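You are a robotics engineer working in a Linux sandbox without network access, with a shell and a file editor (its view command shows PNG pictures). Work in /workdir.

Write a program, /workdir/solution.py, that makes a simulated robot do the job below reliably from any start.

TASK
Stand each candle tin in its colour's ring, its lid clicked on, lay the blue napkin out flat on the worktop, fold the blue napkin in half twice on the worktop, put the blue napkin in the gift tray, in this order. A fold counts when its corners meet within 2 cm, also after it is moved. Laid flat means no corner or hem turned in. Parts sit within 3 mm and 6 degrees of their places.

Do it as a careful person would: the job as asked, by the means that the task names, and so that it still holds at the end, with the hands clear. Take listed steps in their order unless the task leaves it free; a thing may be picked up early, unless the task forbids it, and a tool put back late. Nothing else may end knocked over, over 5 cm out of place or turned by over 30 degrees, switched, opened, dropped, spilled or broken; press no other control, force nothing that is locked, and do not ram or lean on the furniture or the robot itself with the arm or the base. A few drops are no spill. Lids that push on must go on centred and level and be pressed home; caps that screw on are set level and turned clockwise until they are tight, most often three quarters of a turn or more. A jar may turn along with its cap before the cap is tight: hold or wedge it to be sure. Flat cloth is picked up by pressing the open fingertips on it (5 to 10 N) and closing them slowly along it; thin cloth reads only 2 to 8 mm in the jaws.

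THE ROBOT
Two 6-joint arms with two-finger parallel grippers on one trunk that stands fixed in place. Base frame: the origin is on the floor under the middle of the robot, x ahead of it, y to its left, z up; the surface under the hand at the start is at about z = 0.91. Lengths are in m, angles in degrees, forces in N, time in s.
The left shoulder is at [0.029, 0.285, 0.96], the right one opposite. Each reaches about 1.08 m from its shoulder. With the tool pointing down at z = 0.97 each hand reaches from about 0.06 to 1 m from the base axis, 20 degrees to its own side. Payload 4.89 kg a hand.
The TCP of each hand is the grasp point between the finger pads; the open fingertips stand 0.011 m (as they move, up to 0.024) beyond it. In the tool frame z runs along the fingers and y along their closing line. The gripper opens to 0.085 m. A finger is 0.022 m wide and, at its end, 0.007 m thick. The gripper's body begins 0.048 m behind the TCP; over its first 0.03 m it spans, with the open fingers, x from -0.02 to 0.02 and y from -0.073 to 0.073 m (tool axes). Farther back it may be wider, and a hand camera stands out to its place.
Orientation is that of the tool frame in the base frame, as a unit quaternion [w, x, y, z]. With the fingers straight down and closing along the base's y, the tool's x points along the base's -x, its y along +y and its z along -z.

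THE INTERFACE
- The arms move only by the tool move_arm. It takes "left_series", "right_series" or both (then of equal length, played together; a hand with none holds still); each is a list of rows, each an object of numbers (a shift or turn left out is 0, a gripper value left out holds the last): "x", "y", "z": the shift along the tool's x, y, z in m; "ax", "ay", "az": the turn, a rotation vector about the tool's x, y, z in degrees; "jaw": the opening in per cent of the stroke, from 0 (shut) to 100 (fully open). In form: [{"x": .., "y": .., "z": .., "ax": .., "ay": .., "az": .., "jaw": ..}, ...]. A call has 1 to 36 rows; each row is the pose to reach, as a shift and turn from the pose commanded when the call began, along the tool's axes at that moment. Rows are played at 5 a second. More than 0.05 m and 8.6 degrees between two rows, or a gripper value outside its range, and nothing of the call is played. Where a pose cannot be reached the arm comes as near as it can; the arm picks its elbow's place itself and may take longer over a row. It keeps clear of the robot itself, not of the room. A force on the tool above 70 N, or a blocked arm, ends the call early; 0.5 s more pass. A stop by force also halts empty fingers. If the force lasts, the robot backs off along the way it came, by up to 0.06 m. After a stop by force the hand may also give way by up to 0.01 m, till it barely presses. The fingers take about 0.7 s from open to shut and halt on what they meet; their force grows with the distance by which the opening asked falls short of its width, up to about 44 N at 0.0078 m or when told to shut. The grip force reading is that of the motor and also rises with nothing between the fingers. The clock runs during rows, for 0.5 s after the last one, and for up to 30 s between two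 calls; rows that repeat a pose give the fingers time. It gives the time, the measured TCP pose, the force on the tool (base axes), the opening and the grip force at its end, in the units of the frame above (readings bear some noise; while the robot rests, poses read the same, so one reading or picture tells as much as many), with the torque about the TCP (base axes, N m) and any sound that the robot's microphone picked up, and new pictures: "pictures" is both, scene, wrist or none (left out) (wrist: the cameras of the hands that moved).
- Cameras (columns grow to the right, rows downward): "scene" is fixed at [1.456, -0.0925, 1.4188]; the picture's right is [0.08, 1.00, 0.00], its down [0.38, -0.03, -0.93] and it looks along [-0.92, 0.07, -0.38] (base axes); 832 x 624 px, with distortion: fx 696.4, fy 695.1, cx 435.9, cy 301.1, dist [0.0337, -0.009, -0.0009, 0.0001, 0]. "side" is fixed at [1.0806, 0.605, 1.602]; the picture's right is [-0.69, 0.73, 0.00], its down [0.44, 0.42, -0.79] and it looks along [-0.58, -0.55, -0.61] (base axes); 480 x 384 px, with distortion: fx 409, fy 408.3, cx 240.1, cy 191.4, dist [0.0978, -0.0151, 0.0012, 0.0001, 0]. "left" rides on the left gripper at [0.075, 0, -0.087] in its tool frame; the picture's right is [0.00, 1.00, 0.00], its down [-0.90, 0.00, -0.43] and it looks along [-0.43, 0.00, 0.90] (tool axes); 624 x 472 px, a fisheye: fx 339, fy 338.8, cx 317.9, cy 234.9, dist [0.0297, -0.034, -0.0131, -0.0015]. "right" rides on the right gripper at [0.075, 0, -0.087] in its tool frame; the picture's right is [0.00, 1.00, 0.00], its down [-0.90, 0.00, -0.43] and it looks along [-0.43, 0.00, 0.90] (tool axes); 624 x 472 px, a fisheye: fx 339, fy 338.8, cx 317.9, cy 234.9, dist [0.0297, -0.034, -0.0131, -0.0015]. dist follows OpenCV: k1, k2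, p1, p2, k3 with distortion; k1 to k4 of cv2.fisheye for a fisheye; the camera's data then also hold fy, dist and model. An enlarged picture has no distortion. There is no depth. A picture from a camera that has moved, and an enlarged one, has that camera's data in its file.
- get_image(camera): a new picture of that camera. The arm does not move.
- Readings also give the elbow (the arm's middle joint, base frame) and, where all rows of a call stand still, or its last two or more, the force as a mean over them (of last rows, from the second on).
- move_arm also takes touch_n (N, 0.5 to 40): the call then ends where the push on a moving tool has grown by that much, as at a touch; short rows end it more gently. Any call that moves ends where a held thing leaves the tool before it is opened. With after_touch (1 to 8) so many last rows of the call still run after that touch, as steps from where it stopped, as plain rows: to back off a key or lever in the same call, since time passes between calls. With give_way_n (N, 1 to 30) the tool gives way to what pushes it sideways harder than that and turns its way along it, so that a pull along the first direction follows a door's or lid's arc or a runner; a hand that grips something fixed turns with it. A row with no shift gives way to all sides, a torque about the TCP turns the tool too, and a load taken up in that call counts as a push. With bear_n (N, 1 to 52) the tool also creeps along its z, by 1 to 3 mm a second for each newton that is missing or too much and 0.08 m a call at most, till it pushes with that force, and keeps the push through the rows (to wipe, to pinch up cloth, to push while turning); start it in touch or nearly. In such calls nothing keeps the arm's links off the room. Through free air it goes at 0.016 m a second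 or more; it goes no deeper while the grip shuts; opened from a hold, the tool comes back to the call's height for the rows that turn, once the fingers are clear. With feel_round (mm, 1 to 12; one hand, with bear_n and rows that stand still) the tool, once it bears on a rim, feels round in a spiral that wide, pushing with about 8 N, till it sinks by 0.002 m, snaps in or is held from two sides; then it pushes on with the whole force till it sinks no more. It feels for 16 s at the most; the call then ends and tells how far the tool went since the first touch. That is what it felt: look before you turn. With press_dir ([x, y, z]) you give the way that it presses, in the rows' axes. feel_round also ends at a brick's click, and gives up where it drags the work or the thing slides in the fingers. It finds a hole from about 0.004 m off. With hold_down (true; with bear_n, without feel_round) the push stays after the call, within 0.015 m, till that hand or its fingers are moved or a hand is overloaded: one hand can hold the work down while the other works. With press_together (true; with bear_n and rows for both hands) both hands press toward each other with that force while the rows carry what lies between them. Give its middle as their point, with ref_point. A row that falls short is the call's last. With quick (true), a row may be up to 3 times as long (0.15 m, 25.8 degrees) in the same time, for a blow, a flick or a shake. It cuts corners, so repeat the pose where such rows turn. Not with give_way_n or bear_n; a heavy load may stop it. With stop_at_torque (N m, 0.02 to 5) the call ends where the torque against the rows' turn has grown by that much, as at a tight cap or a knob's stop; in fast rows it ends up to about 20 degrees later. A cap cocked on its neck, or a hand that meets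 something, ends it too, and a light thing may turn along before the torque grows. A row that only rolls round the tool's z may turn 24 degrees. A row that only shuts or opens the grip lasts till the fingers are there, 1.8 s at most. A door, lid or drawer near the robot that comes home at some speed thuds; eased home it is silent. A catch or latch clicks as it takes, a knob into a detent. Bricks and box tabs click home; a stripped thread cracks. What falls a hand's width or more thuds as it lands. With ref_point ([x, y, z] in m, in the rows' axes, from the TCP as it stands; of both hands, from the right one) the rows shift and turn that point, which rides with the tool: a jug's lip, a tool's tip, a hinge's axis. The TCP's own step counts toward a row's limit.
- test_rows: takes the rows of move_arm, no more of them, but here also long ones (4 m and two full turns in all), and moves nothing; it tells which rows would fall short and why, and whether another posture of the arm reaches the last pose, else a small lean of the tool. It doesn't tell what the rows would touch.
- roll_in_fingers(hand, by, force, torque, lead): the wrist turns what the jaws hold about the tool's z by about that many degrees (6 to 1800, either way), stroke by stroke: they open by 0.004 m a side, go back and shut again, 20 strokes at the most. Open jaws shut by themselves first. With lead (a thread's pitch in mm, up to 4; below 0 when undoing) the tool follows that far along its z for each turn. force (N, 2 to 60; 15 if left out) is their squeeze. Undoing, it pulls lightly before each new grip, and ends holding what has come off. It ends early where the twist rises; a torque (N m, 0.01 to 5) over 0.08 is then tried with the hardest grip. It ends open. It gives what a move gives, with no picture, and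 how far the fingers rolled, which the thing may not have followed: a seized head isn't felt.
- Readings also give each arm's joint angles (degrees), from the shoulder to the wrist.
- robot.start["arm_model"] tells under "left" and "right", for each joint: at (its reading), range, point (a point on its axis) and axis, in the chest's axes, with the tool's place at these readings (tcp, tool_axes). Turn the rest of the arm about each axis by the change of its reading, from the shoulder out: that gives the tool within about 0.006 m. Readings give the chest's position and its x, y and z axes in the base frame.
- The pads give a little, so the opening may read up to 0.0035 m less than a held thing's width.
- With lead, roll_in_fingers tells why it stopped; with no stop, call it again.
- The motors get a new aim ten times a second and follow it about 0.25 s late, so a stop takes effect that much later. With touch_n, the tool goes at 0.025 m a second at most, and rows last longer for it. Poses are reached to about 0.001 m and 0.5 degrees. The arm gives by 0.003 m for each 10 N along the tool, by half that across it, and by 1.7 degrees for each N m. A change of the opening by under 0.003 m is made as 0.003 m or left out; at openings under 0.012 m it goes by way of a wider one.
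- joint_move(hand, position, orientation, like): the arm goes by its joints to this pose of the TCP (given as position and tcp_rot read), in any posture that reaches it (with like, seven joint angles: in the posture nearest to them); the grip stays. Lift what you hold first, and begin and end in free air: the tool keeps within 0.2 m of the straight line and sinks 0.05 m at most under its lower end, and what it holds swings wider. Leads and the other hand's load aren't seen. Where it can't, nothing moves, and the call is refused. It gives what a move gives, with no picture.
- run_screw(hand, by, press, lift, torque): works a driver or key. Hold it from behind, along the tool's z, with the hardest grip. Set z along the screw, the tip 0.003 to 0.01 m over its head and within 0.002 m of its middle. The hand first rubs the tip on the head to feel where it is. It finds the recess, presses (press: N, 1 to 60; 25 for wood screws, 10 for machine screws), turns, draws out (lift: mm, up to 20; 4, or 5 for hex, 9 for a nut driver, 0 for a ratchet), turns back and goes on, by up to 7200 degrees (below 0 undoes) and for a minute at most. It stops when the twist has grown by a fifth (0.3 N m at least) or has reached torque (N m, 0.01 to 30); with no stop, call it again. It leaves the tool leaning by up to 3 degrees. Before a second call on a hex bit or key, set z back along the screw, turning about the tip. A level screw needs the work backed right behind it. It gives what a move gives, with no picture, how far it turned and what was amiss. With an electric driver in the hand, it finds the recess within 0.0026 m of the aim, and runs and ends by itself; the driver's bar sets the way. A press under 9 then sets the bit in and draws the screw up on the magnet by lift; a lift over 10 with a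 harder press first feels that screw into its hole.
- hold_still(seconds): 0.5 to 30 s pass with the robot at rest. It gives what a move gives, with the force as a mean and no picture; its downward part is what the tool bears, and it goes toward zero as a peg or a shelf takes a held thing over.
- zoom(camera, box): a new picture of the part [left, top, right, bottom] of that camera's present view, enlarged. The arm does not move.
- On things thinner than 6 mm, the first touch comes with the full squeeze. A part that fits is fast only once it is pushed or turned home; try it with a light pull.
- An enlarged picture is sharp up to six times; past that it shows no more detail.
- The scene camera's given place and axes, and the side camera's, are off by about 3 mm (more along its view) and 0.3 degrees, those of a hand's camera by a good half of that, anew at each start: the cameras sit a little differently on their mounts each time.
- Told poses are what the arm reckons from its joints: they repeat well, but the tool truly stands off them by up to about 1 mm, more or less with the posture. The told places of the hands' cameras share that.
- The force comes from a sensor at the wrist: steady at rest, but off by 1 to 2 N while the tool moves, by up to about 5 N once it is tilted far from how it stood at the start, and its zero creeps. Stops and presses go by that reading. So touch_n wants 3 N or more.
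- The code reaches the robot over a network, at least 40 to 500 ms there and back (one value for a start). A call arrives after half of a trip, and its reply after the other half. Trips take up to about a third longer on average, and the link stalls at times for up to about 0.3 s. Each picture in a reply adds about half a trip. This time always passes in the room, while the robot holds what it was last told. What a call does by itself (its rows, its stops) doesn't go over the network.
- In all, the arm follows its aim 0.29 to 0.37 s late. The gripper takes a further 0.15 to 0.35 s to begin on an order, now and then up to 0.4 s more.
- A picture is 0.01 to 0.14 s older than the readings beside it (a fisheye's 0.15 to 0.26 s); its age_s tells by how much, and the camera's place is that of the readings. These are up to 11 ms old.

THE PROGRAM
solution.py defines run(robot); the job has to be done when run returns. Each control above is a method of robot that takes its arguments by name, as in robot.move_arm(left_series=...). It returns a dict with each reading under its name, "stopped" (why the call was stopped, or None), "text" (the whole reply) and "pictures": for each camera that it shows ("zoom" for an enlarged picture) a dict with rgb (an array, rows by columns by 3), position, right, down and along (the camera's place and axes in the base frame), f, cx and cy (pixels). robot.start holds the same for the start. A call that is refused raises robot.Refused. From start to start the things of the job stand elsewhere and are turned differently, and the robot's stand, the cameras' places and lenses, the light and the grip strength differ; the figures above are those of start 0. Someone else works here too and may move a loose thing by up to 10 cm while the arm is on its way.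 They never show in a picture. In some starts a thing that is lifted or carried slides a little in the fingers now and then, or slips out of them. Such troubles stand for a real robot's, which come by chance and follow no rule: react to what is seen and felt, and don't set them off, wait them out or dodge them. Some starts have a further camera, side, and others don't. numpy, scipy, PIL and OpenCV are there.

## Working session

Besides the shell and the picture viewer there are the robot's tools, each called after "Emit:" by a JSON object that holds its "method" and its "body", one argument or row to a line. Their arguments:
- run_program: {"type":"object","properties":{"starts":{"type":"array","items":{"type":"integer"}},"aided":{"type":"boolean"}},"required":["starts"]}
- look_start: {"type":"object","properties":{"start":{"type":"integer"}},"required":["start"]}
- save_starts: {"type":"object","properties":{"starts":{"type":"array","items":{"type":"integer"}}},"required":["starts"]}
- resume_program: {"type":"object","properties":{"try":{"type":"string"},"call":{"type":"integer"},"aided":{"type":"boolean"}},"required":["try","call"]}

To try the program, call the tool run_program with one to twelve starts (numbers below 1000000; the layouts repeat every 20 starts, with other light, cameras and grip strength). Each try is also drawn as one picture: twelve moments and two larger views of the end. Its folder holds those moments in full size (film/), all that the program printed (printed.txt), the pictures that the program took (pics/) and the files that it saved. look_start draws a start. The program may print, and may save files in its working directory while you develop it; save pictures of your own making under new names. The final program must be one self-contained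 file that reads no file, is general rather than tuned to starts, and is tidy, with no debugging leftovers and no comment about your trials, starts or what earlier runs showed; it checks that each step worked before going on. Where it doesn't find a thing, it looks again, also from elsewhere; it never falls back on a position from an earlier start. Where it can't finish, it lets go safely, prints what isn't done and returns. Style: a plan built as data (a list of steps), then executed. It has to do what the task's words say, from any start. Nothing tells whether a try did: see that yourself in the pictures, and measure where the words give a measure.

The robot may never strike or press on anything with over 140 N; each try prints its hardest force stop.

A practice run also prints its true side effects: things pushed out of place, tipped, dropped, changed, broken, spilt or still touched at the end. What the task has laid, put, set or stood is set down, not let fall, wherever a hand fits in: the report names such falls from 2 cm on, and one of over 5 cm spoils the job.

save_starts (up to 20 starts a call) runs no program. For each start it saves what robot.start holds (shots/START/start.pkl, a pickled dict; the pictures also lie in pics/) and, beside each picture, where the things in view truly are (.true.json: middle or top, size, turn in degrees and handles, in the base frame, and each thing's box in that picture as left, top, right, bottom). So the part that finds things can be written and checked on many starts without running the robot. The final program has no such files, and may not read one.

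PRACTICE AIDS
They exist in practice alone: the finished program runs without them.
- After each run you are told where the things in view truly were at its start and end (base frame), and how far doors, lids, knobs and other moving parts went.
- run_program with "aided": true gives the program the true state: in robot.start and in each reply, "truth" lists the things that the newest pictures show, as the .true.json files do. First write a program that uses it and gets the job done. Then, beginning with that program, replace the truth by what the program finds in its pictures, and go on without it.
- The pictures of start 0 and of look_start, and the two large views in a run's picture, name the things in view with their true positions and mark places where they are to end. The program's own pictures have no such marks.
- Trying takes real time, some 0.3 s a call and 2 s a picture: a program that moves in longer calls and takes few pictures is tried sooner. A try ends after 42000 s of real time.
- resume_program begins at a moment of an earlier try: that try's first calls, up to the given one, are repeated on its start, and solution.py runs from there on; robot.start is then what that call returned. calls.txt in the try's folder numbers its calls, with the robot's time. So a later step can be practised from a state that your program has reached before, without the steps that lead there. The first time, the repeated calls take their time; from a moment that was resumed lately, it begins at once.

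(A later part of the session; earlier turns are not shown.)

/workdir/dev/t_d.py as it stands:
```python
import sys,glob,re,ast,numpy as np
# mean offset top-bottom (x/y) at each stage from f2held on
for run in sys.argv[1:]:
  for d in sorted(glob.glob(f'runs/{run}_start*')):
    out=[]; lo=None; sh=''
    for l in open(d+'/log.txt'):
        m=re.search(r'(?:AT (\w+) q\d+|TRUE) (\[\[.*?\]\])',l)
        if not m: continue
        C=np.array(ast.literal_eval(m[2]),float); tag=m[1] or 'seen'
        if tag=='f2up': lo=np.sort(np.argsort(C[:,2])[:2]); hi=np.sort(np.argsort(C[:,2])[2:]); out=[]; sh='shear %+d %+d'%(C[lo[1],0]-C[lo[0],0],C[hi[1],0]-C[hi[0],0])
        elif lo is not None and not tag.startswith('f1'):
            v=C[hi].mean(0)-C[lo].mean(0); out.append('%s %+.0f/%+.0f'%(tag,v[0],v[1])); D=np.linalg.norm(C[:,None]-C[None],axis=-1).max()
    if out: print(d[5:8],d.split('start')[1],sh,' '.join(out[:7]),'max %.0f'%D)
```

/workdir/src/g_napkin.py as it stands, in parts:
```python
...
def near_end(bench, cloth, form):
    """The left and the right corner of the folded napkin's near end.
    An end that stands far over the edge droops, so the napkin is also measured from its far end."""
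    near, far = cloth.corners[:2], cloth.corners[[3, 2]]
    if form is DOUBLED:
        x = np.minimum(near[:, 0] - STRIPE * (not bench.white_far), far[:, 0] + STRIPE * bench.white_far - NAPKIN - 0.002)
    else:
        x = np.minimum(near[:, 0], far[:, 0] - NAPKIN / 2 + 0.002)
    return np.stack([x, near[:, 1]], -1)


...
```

Emit:
{"method": "run_program", "body": {
  "starts": [505,508,513,501,502,506,507,510,514,515,519,531],
  "aided": true
}}

```text
start 505: the program ran to its end; ended at 259 s after 91 calls; force stops 0; side effects: none; picture: runs/045_start505/film.png
truly, at the start (base frame, m): candle tin middle [0.603, -0.361, 0.927], turned 167.0 degrees; candle tin middle [0.597, -0.454, 0.927], turned 135.0 degrees; candle tin middle [0.757, -0.227, 0.927], turned -35.0 degrees; candle tin middle [0.709, -0.373, 0.927], turned 35.0 degrees; tin lid middle [0.682, -0.494, 0.916], turned 12.0 degrees; tin lid middle [0.631, -0.595, 0.916], turned 29.0 degrees; tin lid middle [0.765, -0.457, 0.916], turned -172.0 degrees; tin lid middle [0.764, -0.583, 0.916], turned -133.0 degrees; blue napkin middle [0.721, -0.024, 0.924], its own corners [[0.763, 0.006, 0.911], [0.793, -0.084, 0.911], [0.615, -0.101, 0.911], [0.669, 0.106, 0.911]], 33% lying open; worktop top [0.95, 0.02, 0.91], turned -90.0 degrees; gift tray top [0.705, 0.264, 0.914], turned -90.0 degrees; gift tray middle [0.705, 0.34, 0.922], turned -90.0 degrees
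truly, at the end (base frame, m): candle tin middle [0.603, -0.361, 0.927], turned 167.0 degrees; candle tin middle [0.597, -0.454, 0.927], turned 135.0 degrees; candle tin middle [0.757, -0.227, 0.927], turned -35.0 degrees; candle tin middle [0.709, -0.373, 0.927], turned 35.0 degrees; tin lid middle [0.682, -0.494, 0.916], turned 12.0 degrees; tin lid middle [0.631, -0.595, 0.916], turned 29.0 degrees; tin lid middle [0.765, -0.457, 0.916], turned -172.0 degrees; tin lid middle [0.764, -0.583, 0.916], turned -133.0 degrees; blue napkin middle [0.7, 0.26, 0.918], its own corners [[0.629, 0.187, 0.916], [0.632, 0.191, 0.922], [0.627, 0.194, 0.922], [0.631, 0.189, 0.917]], 25% lying open; worktop top [0.95, 0.02, 0.91], turned -90.0 degrees; gift tray top [0.705, 0.264, 0.914], turned -90.0 degrees; gift tray middle [0.705, 0.34, 0.922], turned -90.0 degrees; whelk shell middle [0.861, 0.272, 0.923], turned 64.0 degrees; cockle shell middle [0.86, 0.322, 0.921], turned -74.0 degrees; scallop shell middle [0.876, 0.216, 0.919], turned -134.0 degrees; scallop shell middle [0.868, 0.388, 0.92], turned -86.0 degrees
truly, parts that move: kitchen scale tare button slides from 0 (shut) to 2 (open) mm: -0 at the start, -0 to -0 on the way, -0 at the end; top linen drawer unit drawer slides from 0 (shut) to 475 (open) mm: -0 at the start, -0 to -0 on the way, -0 at the end; right glassware cupboard door turns from 0 (shut) to 94 (open) degrees: 0 at the start, 0 to 0 on the way, 0 at the end

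start 508: the program ran to its end; ended at 205 s after 91 calls; force stops 0; side effects: none; picture: runs/045_start508/film.png
truly, at the start (base frame, m): candle tin middle [0.753, -0.185, 0.927], turned -71.0 degrees; candle tin middle [0.662, -0.31, 0.927], turned -109.0 degrees; candle tin middle [0.726, -0.451, 0.927], turned 125.0 degrees; candle tin middle [0.758, -0.3, 0.927], turned 8.0 degrees; tin lid middle [0.628, -0.183, 0.916], turned -115.0 degrees; tin lid middle [0.602, -0.531, 0.916], turned -3.0 degrees; tin lid middle [0.629, -0.426, 0.916], turned 156.0 degrees; tin lid middle [0.716, -0.548, 0.916], turned 172.0 degrees; blue napkin middle [0.727, 0.007, 0.928], its own corners [[0.766, 0.037, 0.911], [0.792, -0.05, 0.911], [0.629, -0.049, 0.911], [0.708, 0.143, 0.911]], 31% lying open; worktop top [0.95, 0.07, 0.91], turned -90.0 degrees; gift tray top [0.705, 0.314, 0.914], turned -90.0 degrees; gift tray middle [0.705, 0.39, 0.922], turned -90.0 degrees; whelk shell middle [0.861, 0.322, 0.923], turned 64.0 degrees; scallop shell middle [0.876, 0.266, 0.919], turned -134.0 degrees
truly, at the end (base frame, m): candle tin middle [0.753, -0.185, 0.927], turned -71.0 degrees; candle tin middle [0.662, -0.31, 0.927], turned -109.0 degrees; candle tin middle [0.726, -0.451, 0.927], turned 125.0 degrees; candle tin middle [0.758, -0.3, 0.927], turned 8.0 degrees; tin lid middle [0.628, -0.183, 0.916], turned -115.0 degrees; tin lid middle [0.602, -0.531, 0.916], turned -3.0 degrees; tin lid middle [0.629, -0.426, 0.916], turned 156.0 degrees; tin lid middle [0.716, -0.548, 0.916], turned 172.0 degrees; blue napkin middle [0.702, 0.31, 0.918], its own corners [[0.631, 0.24, 0.916], [0.635, 0.239, 0.922], [0.627, 0.242, 0.919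], [0.634, 0.239, 0.916]], 26% lying open; worktop top [0.95, 0.07, 0.91], turned -90.0 degrees; gift tray top [0.705, 0.314, 0.914], turned -90.0 degrees; gift tray middle [0.705, 0.39, 0.922], turned -90.0 degrees; whelk shell middle [0.861, 0.322, 0.923], turned 64.0 degrees; cockle shell middle [0.86, 0.372, 0.921], turned -74.0 degrees; scallop shell middle [0.876, 0.266, 0.919], turned -134.0 degrees; scallop shell middle [0.868, 0.438, 0.92], turned -86.0 degrees
truly, parts that move: kitchen scale tare button slides from 0 (shut) to 2 (open) mm: -0 at the start, -0 to -0 on the way, -0 at the end; top linen drawer unit drawer slides from 0 (shut) to 475 (open) mm: -0 at the start, -0 to -0 on the way, -0 at the end; right glassware cupboard door turns from 0 (shut) to 94 (open) degrees: 0 at the start, 0 to 0 on the way, 0 at the end

start 513: the program ran to its end; ended at 288 s after 112 calls; force stops 0; side effects: none; picture: runs/045_start513/film.png
truly, at the start (base frame, m): candle tin middle [0.532, -0.224, 0.927], turned -34.0 degrees; candle tin middle [0.53, -0.393, 0.927], turned -121.0 degrees; candle tin middle [0.678, -0.313, 0.927], turned -17.0 degrees; candle tin middle [0.616, -0.408, 0.927], turned 96.0 degrees; tin lid middle [0.532, -0.476, 0.916], turned -83.0 degrees; tin lid middle [0.545, -0.552, 0.916], turned -89.0 degrees; tin lid middle [0.66, -0.495, 0.916], turned -85.0 degrees; tin lid middle [0.661, -0.585, 0.916], turned -75.0 degrees; blue napkin middle [0.601, -0.052, 0.928], its own corners [[0.647, -0.01, 0.911], [0.673, -0.11, 0.911], [0.554, -0.129, 0.911], [0.525, 0.077, 0.911]], 32% lying open; worktop top [0.85, 0.02, 0.91], turned -90.0 degrees; gift tray top [0.605, 0.264, 0.914], turned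 -90.0 degrees
truly, at the end (base frame, m): candle tin middle [0.526, -0.226, 0.935], turned 28.0 degrees; candle tin middle [0.53, -0.393, 0.927], turned -121.0 degrees; candle tin middle [0.678, -0.313, 0.927], turned -17.0 degrees; candle tin middle [0.616, -0.408, 0.927], turned 96.0 degrees; tin lid middle [0.532, -0.476, 0.916], turned -83.0 degrees; tin lid middle [0.545, -0.552, 0.916], turned -89.0 degrees; tin lid middle [0.66, -0.495, 0.916], turned -85.0 degrees; tin lid middle [0.661, -0.585, 0.916], turned -75.0 degrees; blue napkin middle [0.602, 0.262, 0.918], its own corners [[0.53, 0.191, 0.916], [0.535, 0.19, 0.921], [0.53, 0.192, 0.918], [0.531, 0.194, 0.917]], 26% lying open; worktop top [0.85, 0.02, 0.91], turned -90.0 degrees; gift tray top [0.605, 0.264, 0.914], turned -90.0 degrees; gift tray middle [0.605, 0.34, 0.922], turned -90.0 degrees; whelk shell middle [0.761, 0.272, 0.923], turned 64.0 degrees; cockle shell middle [0.76, 0.322, 0.921], turned -74.0 degrees; scallop shell middle [0.776, 0.216, 0.919], turned -134.0 degrees; scallop shell middle [0.768, 0.388, 0.92], turned -86.0 degrees
truly, parts that move: kitchen scale tare button slides from 0 (shut) to 2 (open) mm: -0 at the start, -0 to -0 on the way, -0 at the end; top linen drawer unit drawer slides from 0 (shut) to 475 (open) mm: -0 at the start, -0 to -0 on the way, -0 at the end

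start 501: the program ran to its end; ended at 294 s after 115 calls; force stops 0; side effects: none; picture: runs/045_start501/film.png
truly, at the start (base frame, m): candle tin middle [0.621, -0.212, 0.927], turned 77.0 degrees; candle tin middle [0.581, -0.293, 0.927], turned 34.0 degrees; candle tin middle [0.832, -0.077, 0.927], turned 98.0 degrees; candle tin middle [0.669, -0.129, 0.927], turned 7.0 degrees; tin lid middle [0.572, -0.41, 0.916], turned -17.0 degrees; tin lid middle [0.571, -0.492, 0.916], turned 94.0 degrees; tin lid middle [0.702, -0.411, 0.916], turned -97.0 degrees; tin lid middle [0.729, -0.494, 0.916], turned 25.0 degrees; blue napkin middle [0.651, 0.013, 0.926], its own corners [[0.681, 0.071, 0.911], [0.717, -0.03, 0.911], [0.608, -0.084, 0.914], [0.569, 0.126, 0.911]], 29% lying open; worktop top [0.9, 0.12, 0.91], turned -90.0 degrees; gift tray top [0.655, 0.364, 0.914], turned -90.0 degrees; gift tray middle [0.655, 0.44, 0.922], turned -90.0 degrees; scallop shell middle [0.826, 0.316, 0.919], turned -134.0 degrees; whelk shell middle [0.811, 0.372, 0.923], turned 64.0 degrees
truly, at the end (base frame, m): candle tin middle [0.621, -0.212, 0.927], turned 77.0 degrees; candle tin middle [0.581, -0.293, 0.927], turned 34.0 degrees; candle tin middle [0.844, -0.079, 0.927], turned 91.0 degrees; candle tin middle [0.669, -0.129, 0.927], turned 7.0 degrees; tin lid middle [0.572, -0.41, 0.916], turned -17.0 degrees; tin lid middle [0.571, -0.492, 0.916], turned 94.0 degrees; tin lid middle [0.702, -0.411, 0.916], turned -97.0 degrees; tin lid middle [0.729, -0.494, 0.916], turned 25.0 degrees; blue napkin middle [0.564, 0.02, 0.912], its own corners [[0.489, -0.043, 0.907], [0.491, -0.042, 0.912], [0.486, -0.041, 0.907], [0.492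, -0.041, 0.908]], 26% lying open; worktop top [0.9, 0.12, 0.91], turned -90.0 degrees; gift tray top [0.655, 0.364, 0.914], turned -90.0 degrees; gift tray middle [0.655, 0.44, 0.922], turned -90.0 degrees; scallop shell middle [0.826, 0.316, 0.919], turned -134.0 degrees; whelk shell middle [0.811, 0.372, 0.923], turned 64.0 degrees; cockle shell middle [0.81, 0.422, 0.921], turned -74.0 degrees; whelk shell middle [0.885, 0.325, 0.926], turned 69.0 degrees
truly, parts that move: kitchen scale tare button slides from 0 (shut) to 2 (open) mm: -0 at the start, -0 to -0 on the way, -0 at the end; top linen drawer unit drawer slides from 0 (shut) to 475 (open) mm: -0 at the start, -0 to -0 on the way, -0 at the end
243 trouble with "the napkin put in the tray": the fingers did not take its end cleanly
289 trouble with "the napkin put in the tray": the fingers did not take its end cleanly
294 NOT DONE: the napkin put in the tray

start 502: the program ran to its end; ended at 265 s after 112 calls; force stops 0; side effects: none; picture: runs/045_start502/film.png
truly, at the start (base frame, m): candle tin middle [0.471, -0.304, 0.927], turned -1.0 degrees; candle tin middle [0.487, -0.404, 0.927], turned -79.0 degrees; candle tin middle [0.596, -0.226, 0.927], turned 100.0 degrees; candle tin middle [0.63, -0.377, 0.927], turned 138.0 degrees; tin lid middle [0.523, -0.505, 0.916], turned -105.0 degrees; tin lid middle [0.462, -0.605, 0.916], turned -31.0 degrees; tin lid middle [0.629, -0.483, 0.916], turned 169.0 degrees; tin lid middle [0.615, -0.58, 0.916], turned -132.0 degrees; blue napkin middle [0.568, -0.054, 0.927], its own corners [[0.59, -0.032, 0.911], [0.615, -0.126, 0.911], [0.52, -0.135, 0.911], [0.504, 0.062, 0.911]], 30% lying open; worktop top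 [0.8, 0.02, 0.91], turned -90.0 degrees; gift tray top [0.555, 0.264, 0.914], turned -90.0 degrees; scallop shell middle [0.726, 0.216, 0.919], turned -134.0 degrees; whelk shell middle [0.711, 0.272, 0.923], turned 64.0 degrees; gift tray middle [0.555, 0.34, 0.922], turned -90.0 degrees; cockle shell middle [0.71, 0.322, 0.921], turned -74.0 degrees; whelk shell middle [0.785, 0.225, 0.926], turned 69.0 degrees
truly, at the end (base frame, m): candle tin middle [0.471, -0.304, 0.927], turned -1.0 degrees; candle tin middle [0.487, -0.404, 0.927], turned -79.0 degrees; candle tin middle [0.596, -0.226, 0.927], turned 100.0 degrees; candle tin middle [0.63, -0.377, 0.927], turned 138.0 degrees; tin lid middle [0.523, -0.505, 0.916], turned -105.0 degrees; tin lid middle [0.462, -0.605, 0.916], turned -31.0 degrees; tin lid middle [0.629, -0.483, 0.916], turned 169.0 degrees; tin lid middle [0.615, -0.58, 0.916], turned -132.0 degrees; blue napkin middle [0.551, 0.261, 0.918], its own corners [[0.479, 0.191, 0.916], [0.482, 0.192, 0.928], [0.478, 0.192, 0.922], [0.482, 0.193, 0.917]], 26% lying open; worktop top [0.8, 0.02, 0.91], turned -90.0 degrees; gift tray top [0.555, 0.264, 0.914], turned -90.0 degrees; gift tray middle [0.555, 0.34, 0.922], turned -90.0 degrees; whelk shell middle [0.711, 0.272, 0.923], turned 64.0 degrees; cockle shell middle [0.71, 0.322, 0.921], turned -74.0 degrees; scallop shell middle [0.726, 0.216, 0.919], turned -134.0 degrees; scallop shell middle [0.718, 0.388, 0.92], turned -86.0 degrees
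truly, parts that move: kitchen scale tare button slides from 0 (shut) to 2 (open) mm: -0 at the start, -0 to -0 on the way, -0 at the end; top linen drawer unit drawer slides from 0 (shut) to 475 (open) mm: -0 at the start, -0 to -0 on the way, -0 at the end

start 506: the program ran to its end; ended at 276 s after 112 calls; force stops 0; side effects: none; picture: runs/045_start506/film.png
truly, at the start (base frame, m): candle tin middle [0.783, -0.285, 0.927], turned 84.0 degrees; candle tin middle [0.651, -0.307, 0.927], turned 97.0 degrees; candle tin middle [0.623, -0.214, 0.927], turned 63.0 degrees; candle tin middle [0.874, -0.149, 0.927], turned -120.0 degrees; tin lid middle [0.619, -0.398, 0.916], turned -101.0 degrees; tin lid middle [0.607, -0.479, 0.916], turned 0.0 degrees; tin lid middle [0.768, -0.392, 0.916], turned -60.0 degrees; tin lid middle [0.773, -0.533, 0.916], turned -52.0 degrees; blue napkin middle [0.716, -0.011, 0.928], its own corners [[0.758, 0.026, 0.911], [0.791, -0.034, 0.911], [0.619, -0.075, 0.911], [0.641, 0.078, 0.911]], 29% lying open; worktop top [0.95, 0.07, 0.91], turned -90.0 degrees; gift tray top [0.705, 0.314, 0.914], turned -90.0 degrees; tea towel middle [0.94, -0.375, 0.913], its own corners [[0.826, -0.542, 0.911], [0.831, -0.54, 0.913], [0.83, -0.534, 0.914], [0.83, -0.529, 0.916]], 27% lying open; top linen drawer unit drawer middle [0.792, -0.305, 0.776], slid to -0.0 (shut 0.0, open 0.475)
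truly, at the end (base frame, m): candle tin middle [0.783, -0.285, 0.927], turned 84.0 degrees; candle tin middle [0.651, -0.307, 0.927], turned 97.0 degrees; candle tin middle [0.623, -0.214, 0.927], turned 63.0 degrees; candle tin middle [0.875, -0.15, 0.927], turned -122.0 degrees; tin lid middle [0.619, -0.398, 0.916], turned -101.0 degrees; tin lid middle [0.607, -0.479, 0.916], turned 0.0 degrees; tin lid middle [0.768, -0.392, 0.916], turned -60.0 degrees; tin lid middle [0.773, -0.533, 0.916], turned -52.0 degrees; blue napkin middle [0.7, 0.308, 0.918], its own corners [[0.628, 0.239, 0.916], [0.629, 0.242, 0.919], [0.627, 0.242, 0.918], [0.627, 0.243, 0.917]], 26% lying open; worktop top [0.95, 0.07, 0.91], turned -90.0 degrees; gift tray top [0.705, 0.314, 0.914], turned -90.0 degrees; gift tray middle [0.705, 0.39, 0.922], turned -90.0 degrees; whelk shell middle [0.861, 0.322, 0.923], turned 64.0 degrees; cockle shell middle [0.86, 0.372, 0.921], turned -74.0 degrees; scallop shell middle [0.876, 0.266, 0.919], turned -134.0 degrees; scallop shell middle [0.868, 0.438, 0.92], turned -86.0 degrees
truly, parts that move: top linen drawer unit drawer slides from 0 (shut) to 475 (open) mm: -0 at the start, -0 to -0 on the way, -0 at the end; right glassware cupboard door turns from 0 (shut) to 94 (open) degrees: 0 at the start, 0 to 0 on the way, 0 at the end; kitchen scale tare button slides from 0 (shut) to 2 (open) mm: -0 at the start, -0 to -0 on the way, -0 at the end

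start 507: the program ran to its end; ended at 308 s after 136 calls; force stops 0; side effects: none; picture: runs/045_start507/film.png
truly, at the start (base frame, m): candle tin middle [0.502, -0.166, 0.927], turned 44.0 degrees; candle tin middle [0.541, -0.283, 0.927], turned 179.0 degrees; candle tin middle [0.683, -0.152, 0.927], turned -151.0 degrees; candle tin middle [0.665, -0.25, 0.927], turned -171.0 degrees; tin lid middle [0.535, -0.359, 0.916], turned -86.0 degrees; tin lid middle [0.51, -0.497, 0.916], turned -85.0 degrees; tin lid middle [0.681, -0.368, 0.916], turned -55.0 degrees; tin lid middle [0.588, -0.487, 0.916], turned -79.0 degrees; blue napkin middle [0.624, 0.022, 0.924], its own corners [[0.65, 0.06, 0.911], [0.703, -0.018, 0.911], [0.595, -0.079, 0.911], [0.525, 0.096, 0.911]], 33% lying open; worktop top [0.85, 0.12, 0.91], turned -90.0 degrees; gift tray top [0.605, 0.364, 0.914], turned -90.0 degrees; gift tray middle [0.605, 0.44, 0.922], turned -90.0 degrees; whelk shell middle [0.76, 0.372, 0.923], turned 64.0 degrees; scallop shell middle [0.776, 0.316, 0.919], turned -134.0 degrees; cockle shell middle [0.76, 0.422, 0.921], turned -74.0 degrees; whelk shell middle [0.835, 0.325, 0.926], turned 69.0 degrees
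truly, at the end (base frame, m): candle tin middle [0.502, -0.166, 0.927], turned 44.0 degrees; candle tin middle [0.541, -0.283, 0.927], turned 179.0 degrees; candle tin middle [0.683, -0.152, 0.927], turned -151.0 degrees; candle tin middle [0.665, -0.25, 0.927], turned -171.0 degrees; tin lid middle [0.535, -0.359, 0.916], turned -86.0 degrees; tin lid middle [0.51, -0.497, 0.916], turned -85.0 degrees; tin lid middle [0.681, -0.368, 0.916], turned -55.0 degrees; tin lid middle [0.588, -0.487, 0.916], turned -79.0 degrees; blue napkin middle [0.601, 0.36, 0.918], its own corners [[0.528, 0.291, 0.918], [0.536, 0.289, 0.923], [0.531, 0.29, 0.922], [0.541, 0.306, 0.917]], 25% lying open; worktop top [0.85, 0.12, 0.91], turned -90.0 degrees; gift tray top [0.605, 0.364, 0.914], turned -90.0 degrees; gift tray middle [0.605, 0.44, 0.922], turned -90.0 degrees; whelk shell middle [0.76, 0.372, 0.923], turned 64.0 degrees; cockle shell middle [0.76, 0.422, 0.921], turned -74.0 degrees; scallop shell middle [0.776, 0.316, 0.919], turned -134.0 degrees; scallop shell middle [0.768, 0.488, 0.92], turned -86.0 degrees
truly, parts that move: kitchen scale tare button slides from 0 (shut) to 2 (open) mm: -0 at the start, -0 to -0 on the way, -0 at the end; top linen drawer unit drawer slides from 0 (shut) to 475 (open) mm: -0 at the start, -0 to -0 on the way, -0 at the end; second linen drawer unit drawer slides from 0 (shut) to 475 (open) mm: 0 at the start, 0 to 0 on the way, 0 at the end
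244 trouble with "the napkin put in the tray": the fingers did not take its end cleanly

start 510: the program ran to its end; ended at 257 s after 112 calls; force stops 0; side effects: none; picture: runs/045_start510/film.png
truly, at the start (base frame, m): candle tin middle [0.49, -0.288, 0.927], turned -105.0 degrees; candle tin middle [0.498, -0.188, 0.927], turned -84.0 degrees; candle tin middle [0.568, -0.209, 0.927], turned 94.0 degrees; candle tin middle [0.591, -0.331, 0.927], turned 177.0 degrees; tin lid middle [0.607, -0.116, 0.916], turned -175.0 degrees; tin lid middle [0.456, -0.504, 0.916], turned -32.0 degrees; tin lid middle [0.514, -0.37, 0.916], turned -20.0 degrees; tin lid middle [0.603, -0.487, 0.916], turned 137.0 degrees; blue napkin middle [0.56, 0.049, 0.928], its own corners [[0.581, 0.083, 0.911], [0.63, -0.01, 0.911], [0.54, -0.048, 0.911], [0.447, 0.133, 0.911]], 31% lying open; worktop top [0.8, 0.12, 0.91], turned -90.0 degrees; gift tray top [0.555, 0.364, 0.914], turned -90.0 degrees; scallop shell middle [0.726, 0.316, 0.919], turned -134.0 degrees; gift tray middle [0.555, 0.44, 0.922], turned -90.0 degrees; whelk shell middle [0.71, 0.372, 0.923], turned 64.0 degrees; whelk shell middle [0.785, 0.325, 0.926], turned 69.0 degrees; cockle shell middle [0.71, 0.422, 0.921], turned -74.0 degrees
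truly, at the end (base frame, m): candle tin middle [0.49, -0.288, 0.927], turned -105.0 degrees; candle tin middle [0.498, -0.188, 0.927], turned -84.0 degrees; candle tin middle [0.568, -0.209, 0.927], turned 94.0 degrees; candle tin middle [0.591, -0.331, 0.927], turned 177.0 degrees; tin lid middle [0.607, -0.116, 0.916], turned -175.0 degrees; tin lid middle [0.456, -0.504, 0.916], turned -32.0 degrees; tin lid middle [0.514, -0.37, 0.916], turned -20.0 degrees; tin lid middle [0.603, -0.487, 0.916], turned 137.0 degrees; blue napkin middle [0.553, 0.362, 0.918], its own corners [[0.481, 0.293, 0.916], [0.486, 0.294, 0.927], [0.481, 0.295, 0.926], [0.484, 0.293, 0.917]], 27% lying open; worktop top [0.8, 0.12, 0.91], turned -90.0 degrees; gift tray top [0.555, 0.364, 0.914], turned -90.0 degrees; gift tray middle [0.555, 0.44, 0.922], turned -90.0 degrees; whelk shell middle [0.71, 0.372, 0.923], turned 64.0 degrees; cockle shell middle [0.71, 0.422, 0.921], turned -74.0 degrees; scallop shell middle [0.726, 0.316, 0.919], turned -134.0 degrees; scallop shell middle [0.718, 0.488, 0.92], turned -86.0 degrees
truly, parts that move: kitchen scale tare button slides from 0 (shut) to 2 (open) mm: -0 at the start, -0 to -0 on the way, -0 at the end; top linen drawer unit drawer slides from 0 (shut) to 475 (open) mm: -0 at the start, -0 to -0 on the way, -0 at the end; second linen drawer unit drawer slides from 0 (shut) to 475 (open) mm: 0 at the start, 0 to 0 on the way, 0 at the end

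start 514: the program ran to its end; ended at 223 s after 91 calls; force stops 0; side effects: none; picture: runs/045_start514/film.png
truly, at the start (base frame, m): candle tin middle [0.517, -0.331, 0.927], turned -107.0 degrees; candle tin middle [0.627, -0.266, 0.927], turned 1.0 degrees; candle tin middle [0.634, -0.353, 0.927], turned 165.0 degrees; candle tin middle [0.613, -0.436, 0.927], turned -107.0 degrees; tin lid middle [0.521, -0.442, 0.916], turned -144.0 degrees; tin lid middle [0.525, -0.577, 0.916], turned 30.0 degrees; tin lid middle [0.636, -0.537, 0.916], turned 2.0 degrees; tin lid middle [0.637, -0.631, 0.916], turned -106.0 degrees; blue napkin middle [0.593, -0.102, 0.928], its own corners [[0.616, -0.061, 0.911], [0.661, -0.152, 0.911], [0.542, -0.168, 0.911], [0.51, 0.01, 0.911]], 30% lying open; worktop top [0.85, -0.03, 0.91], turned -90.0 degrees; gift tray top [0.605, 0.214, 0.914], turned -90.0 degrees; tea towel middle [0.84, -0.475, 0.913], its own corners [[0.726, -0.642, 0.911], [0.731, -0.64, 0.913], [0.73, -0.634, 0.914], [0.73, -0.629, 0.916]], 27% lying open; top linen drawer unit drawer middle [0.692, -0.405, 0.776], slid to -0.0 (shut 0.0, open 0.475); gift tray middle [0.605, 0.29, 0.922], turned -90.0 degrees
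truly, at the end (base frame, m): candle tin middle [0.517, -0.331, 0.927], turned -107.0 degrees; candle tin middle [0.631, -0.272, 0.927], turned -3.0 degrees; candle tin middle [0.634, -0.353, 0.927], turned 165.0 degrees; candle tin middle [0.613, -0.436, 0.927], turned -107.0 degrees; tin lid middle [0.521, -0.442, 0.916], turned -144.0 degrees; tin lid middle [0.525, -0.577, 0.916], turned 30.0 degrees; tin lid middle [0.636, -0.537, 0.916], turned 2.0 degrees; tin lid middle [0.637, -0.631, 0.916], turned -106.0 degrees; blue napkin middle [0.602, 0.213, 0.918], its own corners [[0.533, 0.137, 0.916], [0.536, 0.143, 0.927], [0.531, 0.147, 0.916], [0.539, 0.137, 0.917]], 27% lying open; worktop top [0.85, -0.03, 0.91], turned -90.0 degrees; gift tray top [0.605, 0.214, 0.914], turned -90.0 degrees; gift tray middle [0.605, 0.29, 0.922], turned -90.0 degrees; whelk shell middle [0.76, 0.222, 0.923], turned 64.0 degrees; cockle shell middle [0.76, 0.272, 0.921], turned -74.0 degrees; scallop shell middle [0.776, 0.166, 0.919], turned -134.0 degrees; scallop shell middle [0.768, 0.338, 0.92], turned -86.0 degrees
truly, parts that move: top linen drawer unit drawer slides from 0 (shut) to 475 (open) mm: -0 at the start, -0 to -0 on the way, -0 at the end; kitchen scale tare button slides from 0 (shut) to 2 (open) mm: -0 at the start, -0 to -0 on the way, -0 at the end

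start 515: the program ran to its end; ended at 305 s after 112 calls; force stops 0; side effects: none; picture: runs/045_start515/film.png
truly, at the start (base frame, m): candle tin middle [0.56, -0.251, 0.927], turned -133.0 degrees; candle tin middle [0.634, -0.405, 0.927], turned -99.0 degrees; candle tin middle [0.74, -0.277, 0.927], turned -9.0 degrees; candle tin middle [0.73, -0.366, 0.927], turned 71.0 degrees; tin lid middle [0.607, -0.485, 0.916], turned -90.0 degrees; tin lid middle [0.585, -0.586, 0.916], turned -148.0 degrees; tin lid middle [0.683, -0.482, 0.916], turned -98.0 degrees; tin lid middle [0.641, -0.246, 0.916], turned 177.0 degrees; blue napkin middle [0.684, -0.038, 0.928], its own corners [[0.714, -0.006, 0.911], [0.756, -0.084, 0.911], [0.629, -0.104, 0.91], [0.597, 0.058, 0.911]], 30% lying open; worktop top [0.9, 0.02, 0.91], turned -90.0 degrees; gift tray top [0.655, 0.264, 0.914], turned -90.0 degrees; gift tray middle [0.655, 0.34, 0.922], turned -90.0 degrees; whelk shell middle [0.811, 0.272, 0.923], turned 64.0 degrees; scallop shell middle [0.826, 0.216, 0.919], turned -134.0 degrees; cockle shell middle [0.81, 0.322, 0.921], turned -74.0 degrees; tea towel middle [0.89, -0.425, 0.913], its own corners [[0.776, -0.592, 0.911], [0.781, -0.59, 0.913], [0.78, -0.584, 0.914], [0.78, -0.579, 0.916]], 27% lying open
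truly, at the end (base frame, m): candle tin middle [0.56, -0.251, 0.927], turned -133.0 degrees; candle tin middle [0.634, -0.405, 0.927], turned -99.0 degrees; candle tin middle [0.74, -0.277, 0.927], turned -9.0 degrees; candle tin middle [0.73, -0.366, 0.927], turned 71.0 degrees; tin lid middle [0.607, -0.485, 0.916], turned -90.0 degrees; tin lid middle [0.585, -0.586, 0.916], turned -148.0 degrees; tin lid middle [0.683, -0.482, 0.916], turned -98.0 degrees; tin lid middle [0.641, -0.246, 0.916], turned 177.0 degrees; blue napkin middle [0.654, 0.261, 0.918], its own corners [[0.582, 0.19, 0.916], [0.586, 0.193, 0.923], [0.581, 0.19, 0.921], [0.582, 0.192, 0.917]], 26% lying open; worktop top [0.9, 0.02, 0.91], turned -90.0 degrees; gift tray top [0.655, 0.264, 0.914], turned -90.0 degrees; gift tray middle [0.655, 0.34, 0.922], turned -90.0 degrees; whelk shell middle [0.811, 0.272, 0.923], turned 64.0 degrees; cockle shell middle [0.81, 0.322, 0.921], turned -74.0 degrees; scallop shell middle [0.826, 0.216, 0.919], turned -134.0 degrees; scallop shell middle [0.818, 0.388, 0.92], turned -86.0 degrees
truly, parts that move: kitchen scale tare button slides from 0 (shut) to 2 (open) mm: -0 at the start, -0 to -0 on the way, -0 at the end; top linen drawer unit drawer slides from 0 (shut) to 475 (open) mm: -0 at the start, -0 to -0 on the way, -0 at the end; right glassware cupboard door turns from 0 (shut) to 94 (open) degrees: 0 at the start, 0 to 0 on the way, 0 at the end

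start 519: the program ran to its end; ended at 246 s after 99 calls; force stops 0; side effects: none; picture: runs/045_start519/film.png
truly, at the start (base frame, m): candle tin middle [0.569, -0.31, 0.927], turned -178.0 degrees; candle tin middle [0.541, -0.434, 0.927], turned -96.0 degrees; candle tin middle [0.724, -0.304, 0.927], turned -64.0 degrees; candle tin middle [0.717, -0.416, 0.927], turned 18.0 degrees; tin lid middle [0.568, -0.537, 0.916], turned 83.0 degrees; tin lid middle [0.583, -0.625, 0.916], turned -85.0 degrees; tin lid middle [0.673, -0.508, 0.916], turned -71.0 degrees; tin lid middle [0.709, -0.614, 0.916], turned 73.0 degrees; blue napkin middle [0.697, -0.095, 0.927], its own corners [[0.728, -0.058, 0.911], [0.755, -0.146, 0.911], [0.646, -0.198, 0.911], [0.58, -0.008, 0.911]], 30% lying open; worktop top [0.9, -0.03, 0.91], turned -90.0 degrees; gift tray top [0.655, 0.214, 0.914], turned -90.0 degrees; gift tray middle [0.655, 0.29, 0.922], turned -90.0 degrees
truly, at the end (base frame, m): candle tin middle [0.569, -0.31, 0.927], turned -178.0 degrees; candle tin middle [0.541, -0.434, 0.927], turned -96.0 degrees; candle tin middle [0.714, -0.355, 0.927], turned -64.0 degrees; candle tin middle [0.717, -0.416, 0.927], turned 18.0 degrees; tin lid middle [0.568, -0.537, 0.916], turned 83.0 degrees; tin lid middle [0.583, -0.625, 0.916], turned -85.0 degrees; tin lid middle [0.673, -0.508, 0.916], turned -71.0 degrees; tin lid middle [0.709, -0.614, 0.916], turned 73.0 degrees; blue napkin middle [0.652, 0.209, 0.917], its own corners [[0.577, 0.141, 0.916], [0.587, 0.142, 0.922], [0.583, 0.144, 0.921], [0.579, 0.143, 0.917]], 26% lying open; worktop top [0.9, -0.03, 0.91], turned -90.0 degrees; gift tray top [0.655, 0.214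, 0.914], turned -90.0 degrees; gift tray middle [0.655, 0.29, 0.922], turned -90.0 degrees; whelk shell middle [0.81, 0.222, 0.923], turned 64.0 degrees; cockle shell middle [0.81, 0.272, 0.921], turned -74.0 degrees; scallop shell middle [0.826, 0.166, 0.919], turned -134.0 degrees; scallop shell middle [0.818, 0.338, 0.92], turned -86.0 degrees
truly, parts that move: kitchen scale tare button slides from 0 (shut) to 2 (open) mm: -0 at the start, -0 to -0 on the way, -0 at the end; top linen drawer unit drawer slides from 0 (shut) to 475 (open) mm: -0 at the start, -0 to -0 on the way, -0 at the end; right glassware cupboard door turns from 0 (shut) to 94 (open) degrees: 0 at the start, 0 to 0 on the way, 0 at the end

start 531: the program ran to its end; ended at 346 s after 131 calls; force stops 0; side effects: none; picture: runs/045_start531/film.png
truly, at the start (base frame, m): candle tin middle [0.468, -0.319, 0.927], turned 105.0 degrees; candle tin middle [0.428, -0.458, 0.927], turned 81.0 degrees; candle tin middle [0.65, -0.268, 0.927], turned -97.0 degrees; candle tin middle [0.585, -0.436, 0.927], turned 41.0 degrees; tin lid middle [0.422, -0.549, 0.916], turned -92.0 degrees; tin lid middle [0.459, -0.627, 0.916], turned -83.0 degrees; tin lid middle [0.575, -0.546, 0.916], turned -88.0 degrees; tin lid middle [0.578, -0.624, 0.916], turned 165.0 degrees; blue napkin middle [0.518, -0.104, 0.927], its own corners [[0.544, -0.044, 0.911], [0.589, -0.129, 0.911], [0.486, -0.196, 0.911], [0.417, 0.0, 0.911]], 35% lying open; worktop top [0.75, -0.03, 0.91], turned -90.0 degrees; gift tray top [0.505, 0.214, 0.914], turned -90.0 degrees; tea towel middle [0.74, -0.475, 0.913], its own corners [[0.626, -0.642, 0.911], [0.631, -0.64, 0.913], [0.63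, -0.634, 0.914], [0.63, -0.629, 0.916]], 27% lying open; kitchen roll middle [0.945, -0.5, 1.025], turned -90.0 degrees; price sticker middle [0.927, -0.418, 0.962], turned -22.0 degrees; top linen drawer unit drawer middle [0.592, -0.405, 0.776], slid to -0.0 (shut 0.0, open 0.475); gift tray middle [0.505, 0.29, 0.922], turned -90.0 degrees
truly, at the end (base frame, m): candle tin middle [0.468, -0.319, 0.927], turned 105.0 degrees; candle tin middle [0.428, -0.458, 0.927], turned 81.0 degrees; candle tin middle [0.65, -0.268, 0.927], turned -97.0 degrees; candle tin middle [0.585, -0.436, 0.927], turned 41.0 degrees; tin lid middle [0.422, -0.549, 0.916], turned -92.0 degrees; tin lid middle [0.459, -0.627, 0.916], turned -83.0 degrees; tin lid middle [0.575, -0.546, 0.916], turned -88.0 degrees; tin lid middle [0.578, -0.624, 0.916], turned 165.0 degrees; blue napkin middle [0.5, 0.213, 0.918], its own corners [[0.428, 0.14, 0.916], [0.436, 0.141, 0.923], [0.428, 0.144, 0.921], [0.43, 0.141, 0.917]], 25% lying open; worktop top [0.75, -0.03, 0.91], turned -90.0 degrees; gift tray top [0.505, 0.214, 0.914], turned -90.0 degrees; gift tray middle [0.505, 0.29, 0.922], turned -90.0 degrees; whelk shell middle [0.66, 0.222, 0.923], turned 64.0 degrees; cockle shell middle [0.66, 0.272, 0.921], turned -74.0 degrees; scallop shell middle [0.676, 0.166, 0.919], turned -134.0 degrees; scallop shell middle [0.668, 0.338, 0.92], turned -86.0 degrees
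truly, parts that move: top linen drawer unit drawer slides from 0 (shut) to 475 (open) mm: -0 at the start, -0 to -0 on the way, -0 at the end; kitchen scale tare button slides from 0 (shut) to 2 (open) mm: -0 at the start, -0 to -0 on the way, -0 at the end
63 trouble with "the napkin laid out flat": the fingers did not take the cloth
```

```bash
cd /workdir && python dev/t_d.py 045; for d in runs/045_start*; do echo -n "${d: -3} "; sed -n '/AT f2out/,$p' $d/log.txt | grep ' held\|near end\|  TRUE' | sed 's/, \[[^]]*\]//g; s/.*TRUE.* \([0-9]*\)\]$/D\1/; s/^[0-9]* //; s/near end//; s/True\|False//' | uniq | awk '/held/{if(h++)next}{printf "%s ",$0}'; echo; done
```

```text
045 501 shear +5 +0 f2held +3/+0 f2open +2/+0 f2out -2/+0 seen -2/+0 seen -2/+0 seen -2/+0 seen -2/+0 max 6
045 502 shear +5 -1 f2held -0/-0 f2open -1/+0 f2out -4/-0 seen -4/-0 seen -0/+0 max 12
045 505 shear +6 -1 f2held +1/+6 f2open +0/+6 f2out -3/+5 seen -3/+5 seen -0/+4 max 9
045 506 shear +1 +0 f2held +2/+0 f2open +0/+2 f2out -2/+0 seen -2/+0 seen +0/+1 max 4
045 507 shear +14 -1 f2held -0/-10 f2open -2/-9 f2out -4/-10 seen -4/-10 seen -5/-10 seen -5/-10 seen -3/-10 max 20
045 508 shear +7 -1 f2held -2/+0 f2open -3/+1 f2out -6/+0 seen -6/+0 seen -2/+1 max 9
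045 510 shear +5 -1 f2held +0/-0 f2open -0/+2 f2out -3/+0 seen -3/+0 seen +1/+2 max 12
045 513 shear +2 +0 f2held +4/-2 f2open +2/-0 f2out -0/-2 seen -0/-2 seen +2/-2 max 7
045 514 shear +9 -1 f2held -2/+8 f2open -4/+10 f2out -7/+7 seen -7/+7 seen -2/+8 max 13
045 515 shear +3 +0 f2held +2/+3 f2open +3/+4 f2out -2/+0 seen -2/+0 seen +2/+0 max 9
045 519 shear +3 +0 f2held +7/-0 f2open +6/+1 f2out +2/+0 seen +2/+0 seen +3/+2 seen +7/+1 max 12
045 531 shear +4 -1 f2held +4/+2 f2open +4/+4 f2out -0/+2 seen -0/+2 seen +3/+2 max 11
501 D8  [0.0069 0.0135]  D8  [0.014  0.0153]  held [(0.0027, 36.7), (0.0088, 4.8)] D6  [0.0137 0.019 ]  
502 D12  [0.0116 0.0164]  held [(0.0029, 31.2), (0.0032, 30.5)] D12 
505 D11  [0.0112 0.017 ]  held [(0.0032, 39.7), (0.0028, 39.4)] D9 
506 D5  [0.0099 0.0156]  held [(0.0026, 43.5), (0.0033, 44.1)] D4 
507 D21  [0.0117 0.0241]  held [(0.0029, 33.6), (0.0072, 4.2)] D21  [0.0122 0.0285]  D22  [0.0147 0.0181]  D20 
508 D13  [0.0099 0.0123]  held [(0.0029, 33.7), (0.0029, 33.1)] D9 
510 D9  [0.0155 0.0134]  held [(0.0029, 39.8), (0.004, 40.5)] D12 
513 D8  [0.0096 0.0198]  held [(0.0028, 37.9), (0.0031, 37.4)] D7 
514 D16  [0.0087 0.0134]  held [(0.0033, 7.8), (0.0044, 9.1)] D13 
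515 D9  [0.0146 0.0151]  held [(0.0032, 10.1), (0.004, 13.8)] D9 
519 D11  [0.0042 0.0242]  D8  [0.0164 0.0146]  held [(0.0027, 31.8), (0.0041, 9.7)] D12 
531 D8  [0.0148 0.0138]  held [(0.0031, 35.1), (0.0031, 34.3)] D11 
```

```bash
cd /workdir && ls && wc -l src/*.py && cat mkfinal.sh && grep -n "def " src/g_napkin.py
```

```text
dev
geo.py
grid.py
mk.sh
mkfinal.sh
nap.sh
nap1.sh
pics
pk.py
rows.py
runs
seq.py
sheet.py
shots
solution.py
src
start0
tip.sh
truth.py
v
   62 src/a_head.py
  101 src/b_see.py
  251 src/c_find.py
  212 src/d_arms.py
  146 src/e_bench.py
  264 src/f_tins.py
  444 src/g_napkin.py
   54 src/z_run.py
 1534 total
cat src/[a-g]_*.py src/z_run.py | grep -v '^ *\(LOG\|TRUE\|LOGCLOTH\|FAIL\|SNAP\|WRIST\)(' > solution.py && python -c "import solution" && python -m pyflakes solution.py 2>/dev/null; wc -l solution.py
19:def lane(bench):
24:def bed(bench):
29:def look_at_napkin(bench, xy=None, height=0.42):
48:def lies_as(cloth, form):
56:def last_seen(bench):
62:def pair(middle, height, half, turn=0.0, lean=0.0, yaw=None, width=0.0, splay=(0, 0)):
70:def pair_of(left, right):
75:def go_through(arms, stations, **options):
79:def part(arms, xy, splay):
84:def come_down(bench, spots, width):
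100:def holds_cloth(arms, hand, least=0.0006, most=0.0135):
104:def check_held(arms, hands=HANDS):
110:def pinch(bench, spots, width):
122:def pull_taut(arms, place, half):
130:def lift_off(arms, hands):
136:def slide(bench, cloth, shifts):
154:def open_corner(bench, cloth, k):
174:def lay_down(bench, hands):
190:def fetch_back(bench, cloth):
199:def all_on_top(bench, cloth):
210:def shake_out(bench, cloth):
244:def lay_flat(bench):
267:def near_end(bench, cloth, form):
278:def end_at_edge(bench, cloth, form):
294:def fold_once(bench):
307:    def hanging(xy, half, turn):
315:    def along(run, z, lean):
335:def grip_overhang(bench, y, layers, splay):
339:    def lower_tips(run, z, width):
358:def fold_again(bench):
375:    def along(run, z, lean, y=y):
378:    def page(angle):
396:    def over_base(run, z, lean, width=0.0):
413:def lies_in_tray(bench, cloth):
417:def put_in_tray(bench):
426:    def in_bed(run, z, lean, width=0.0):
```

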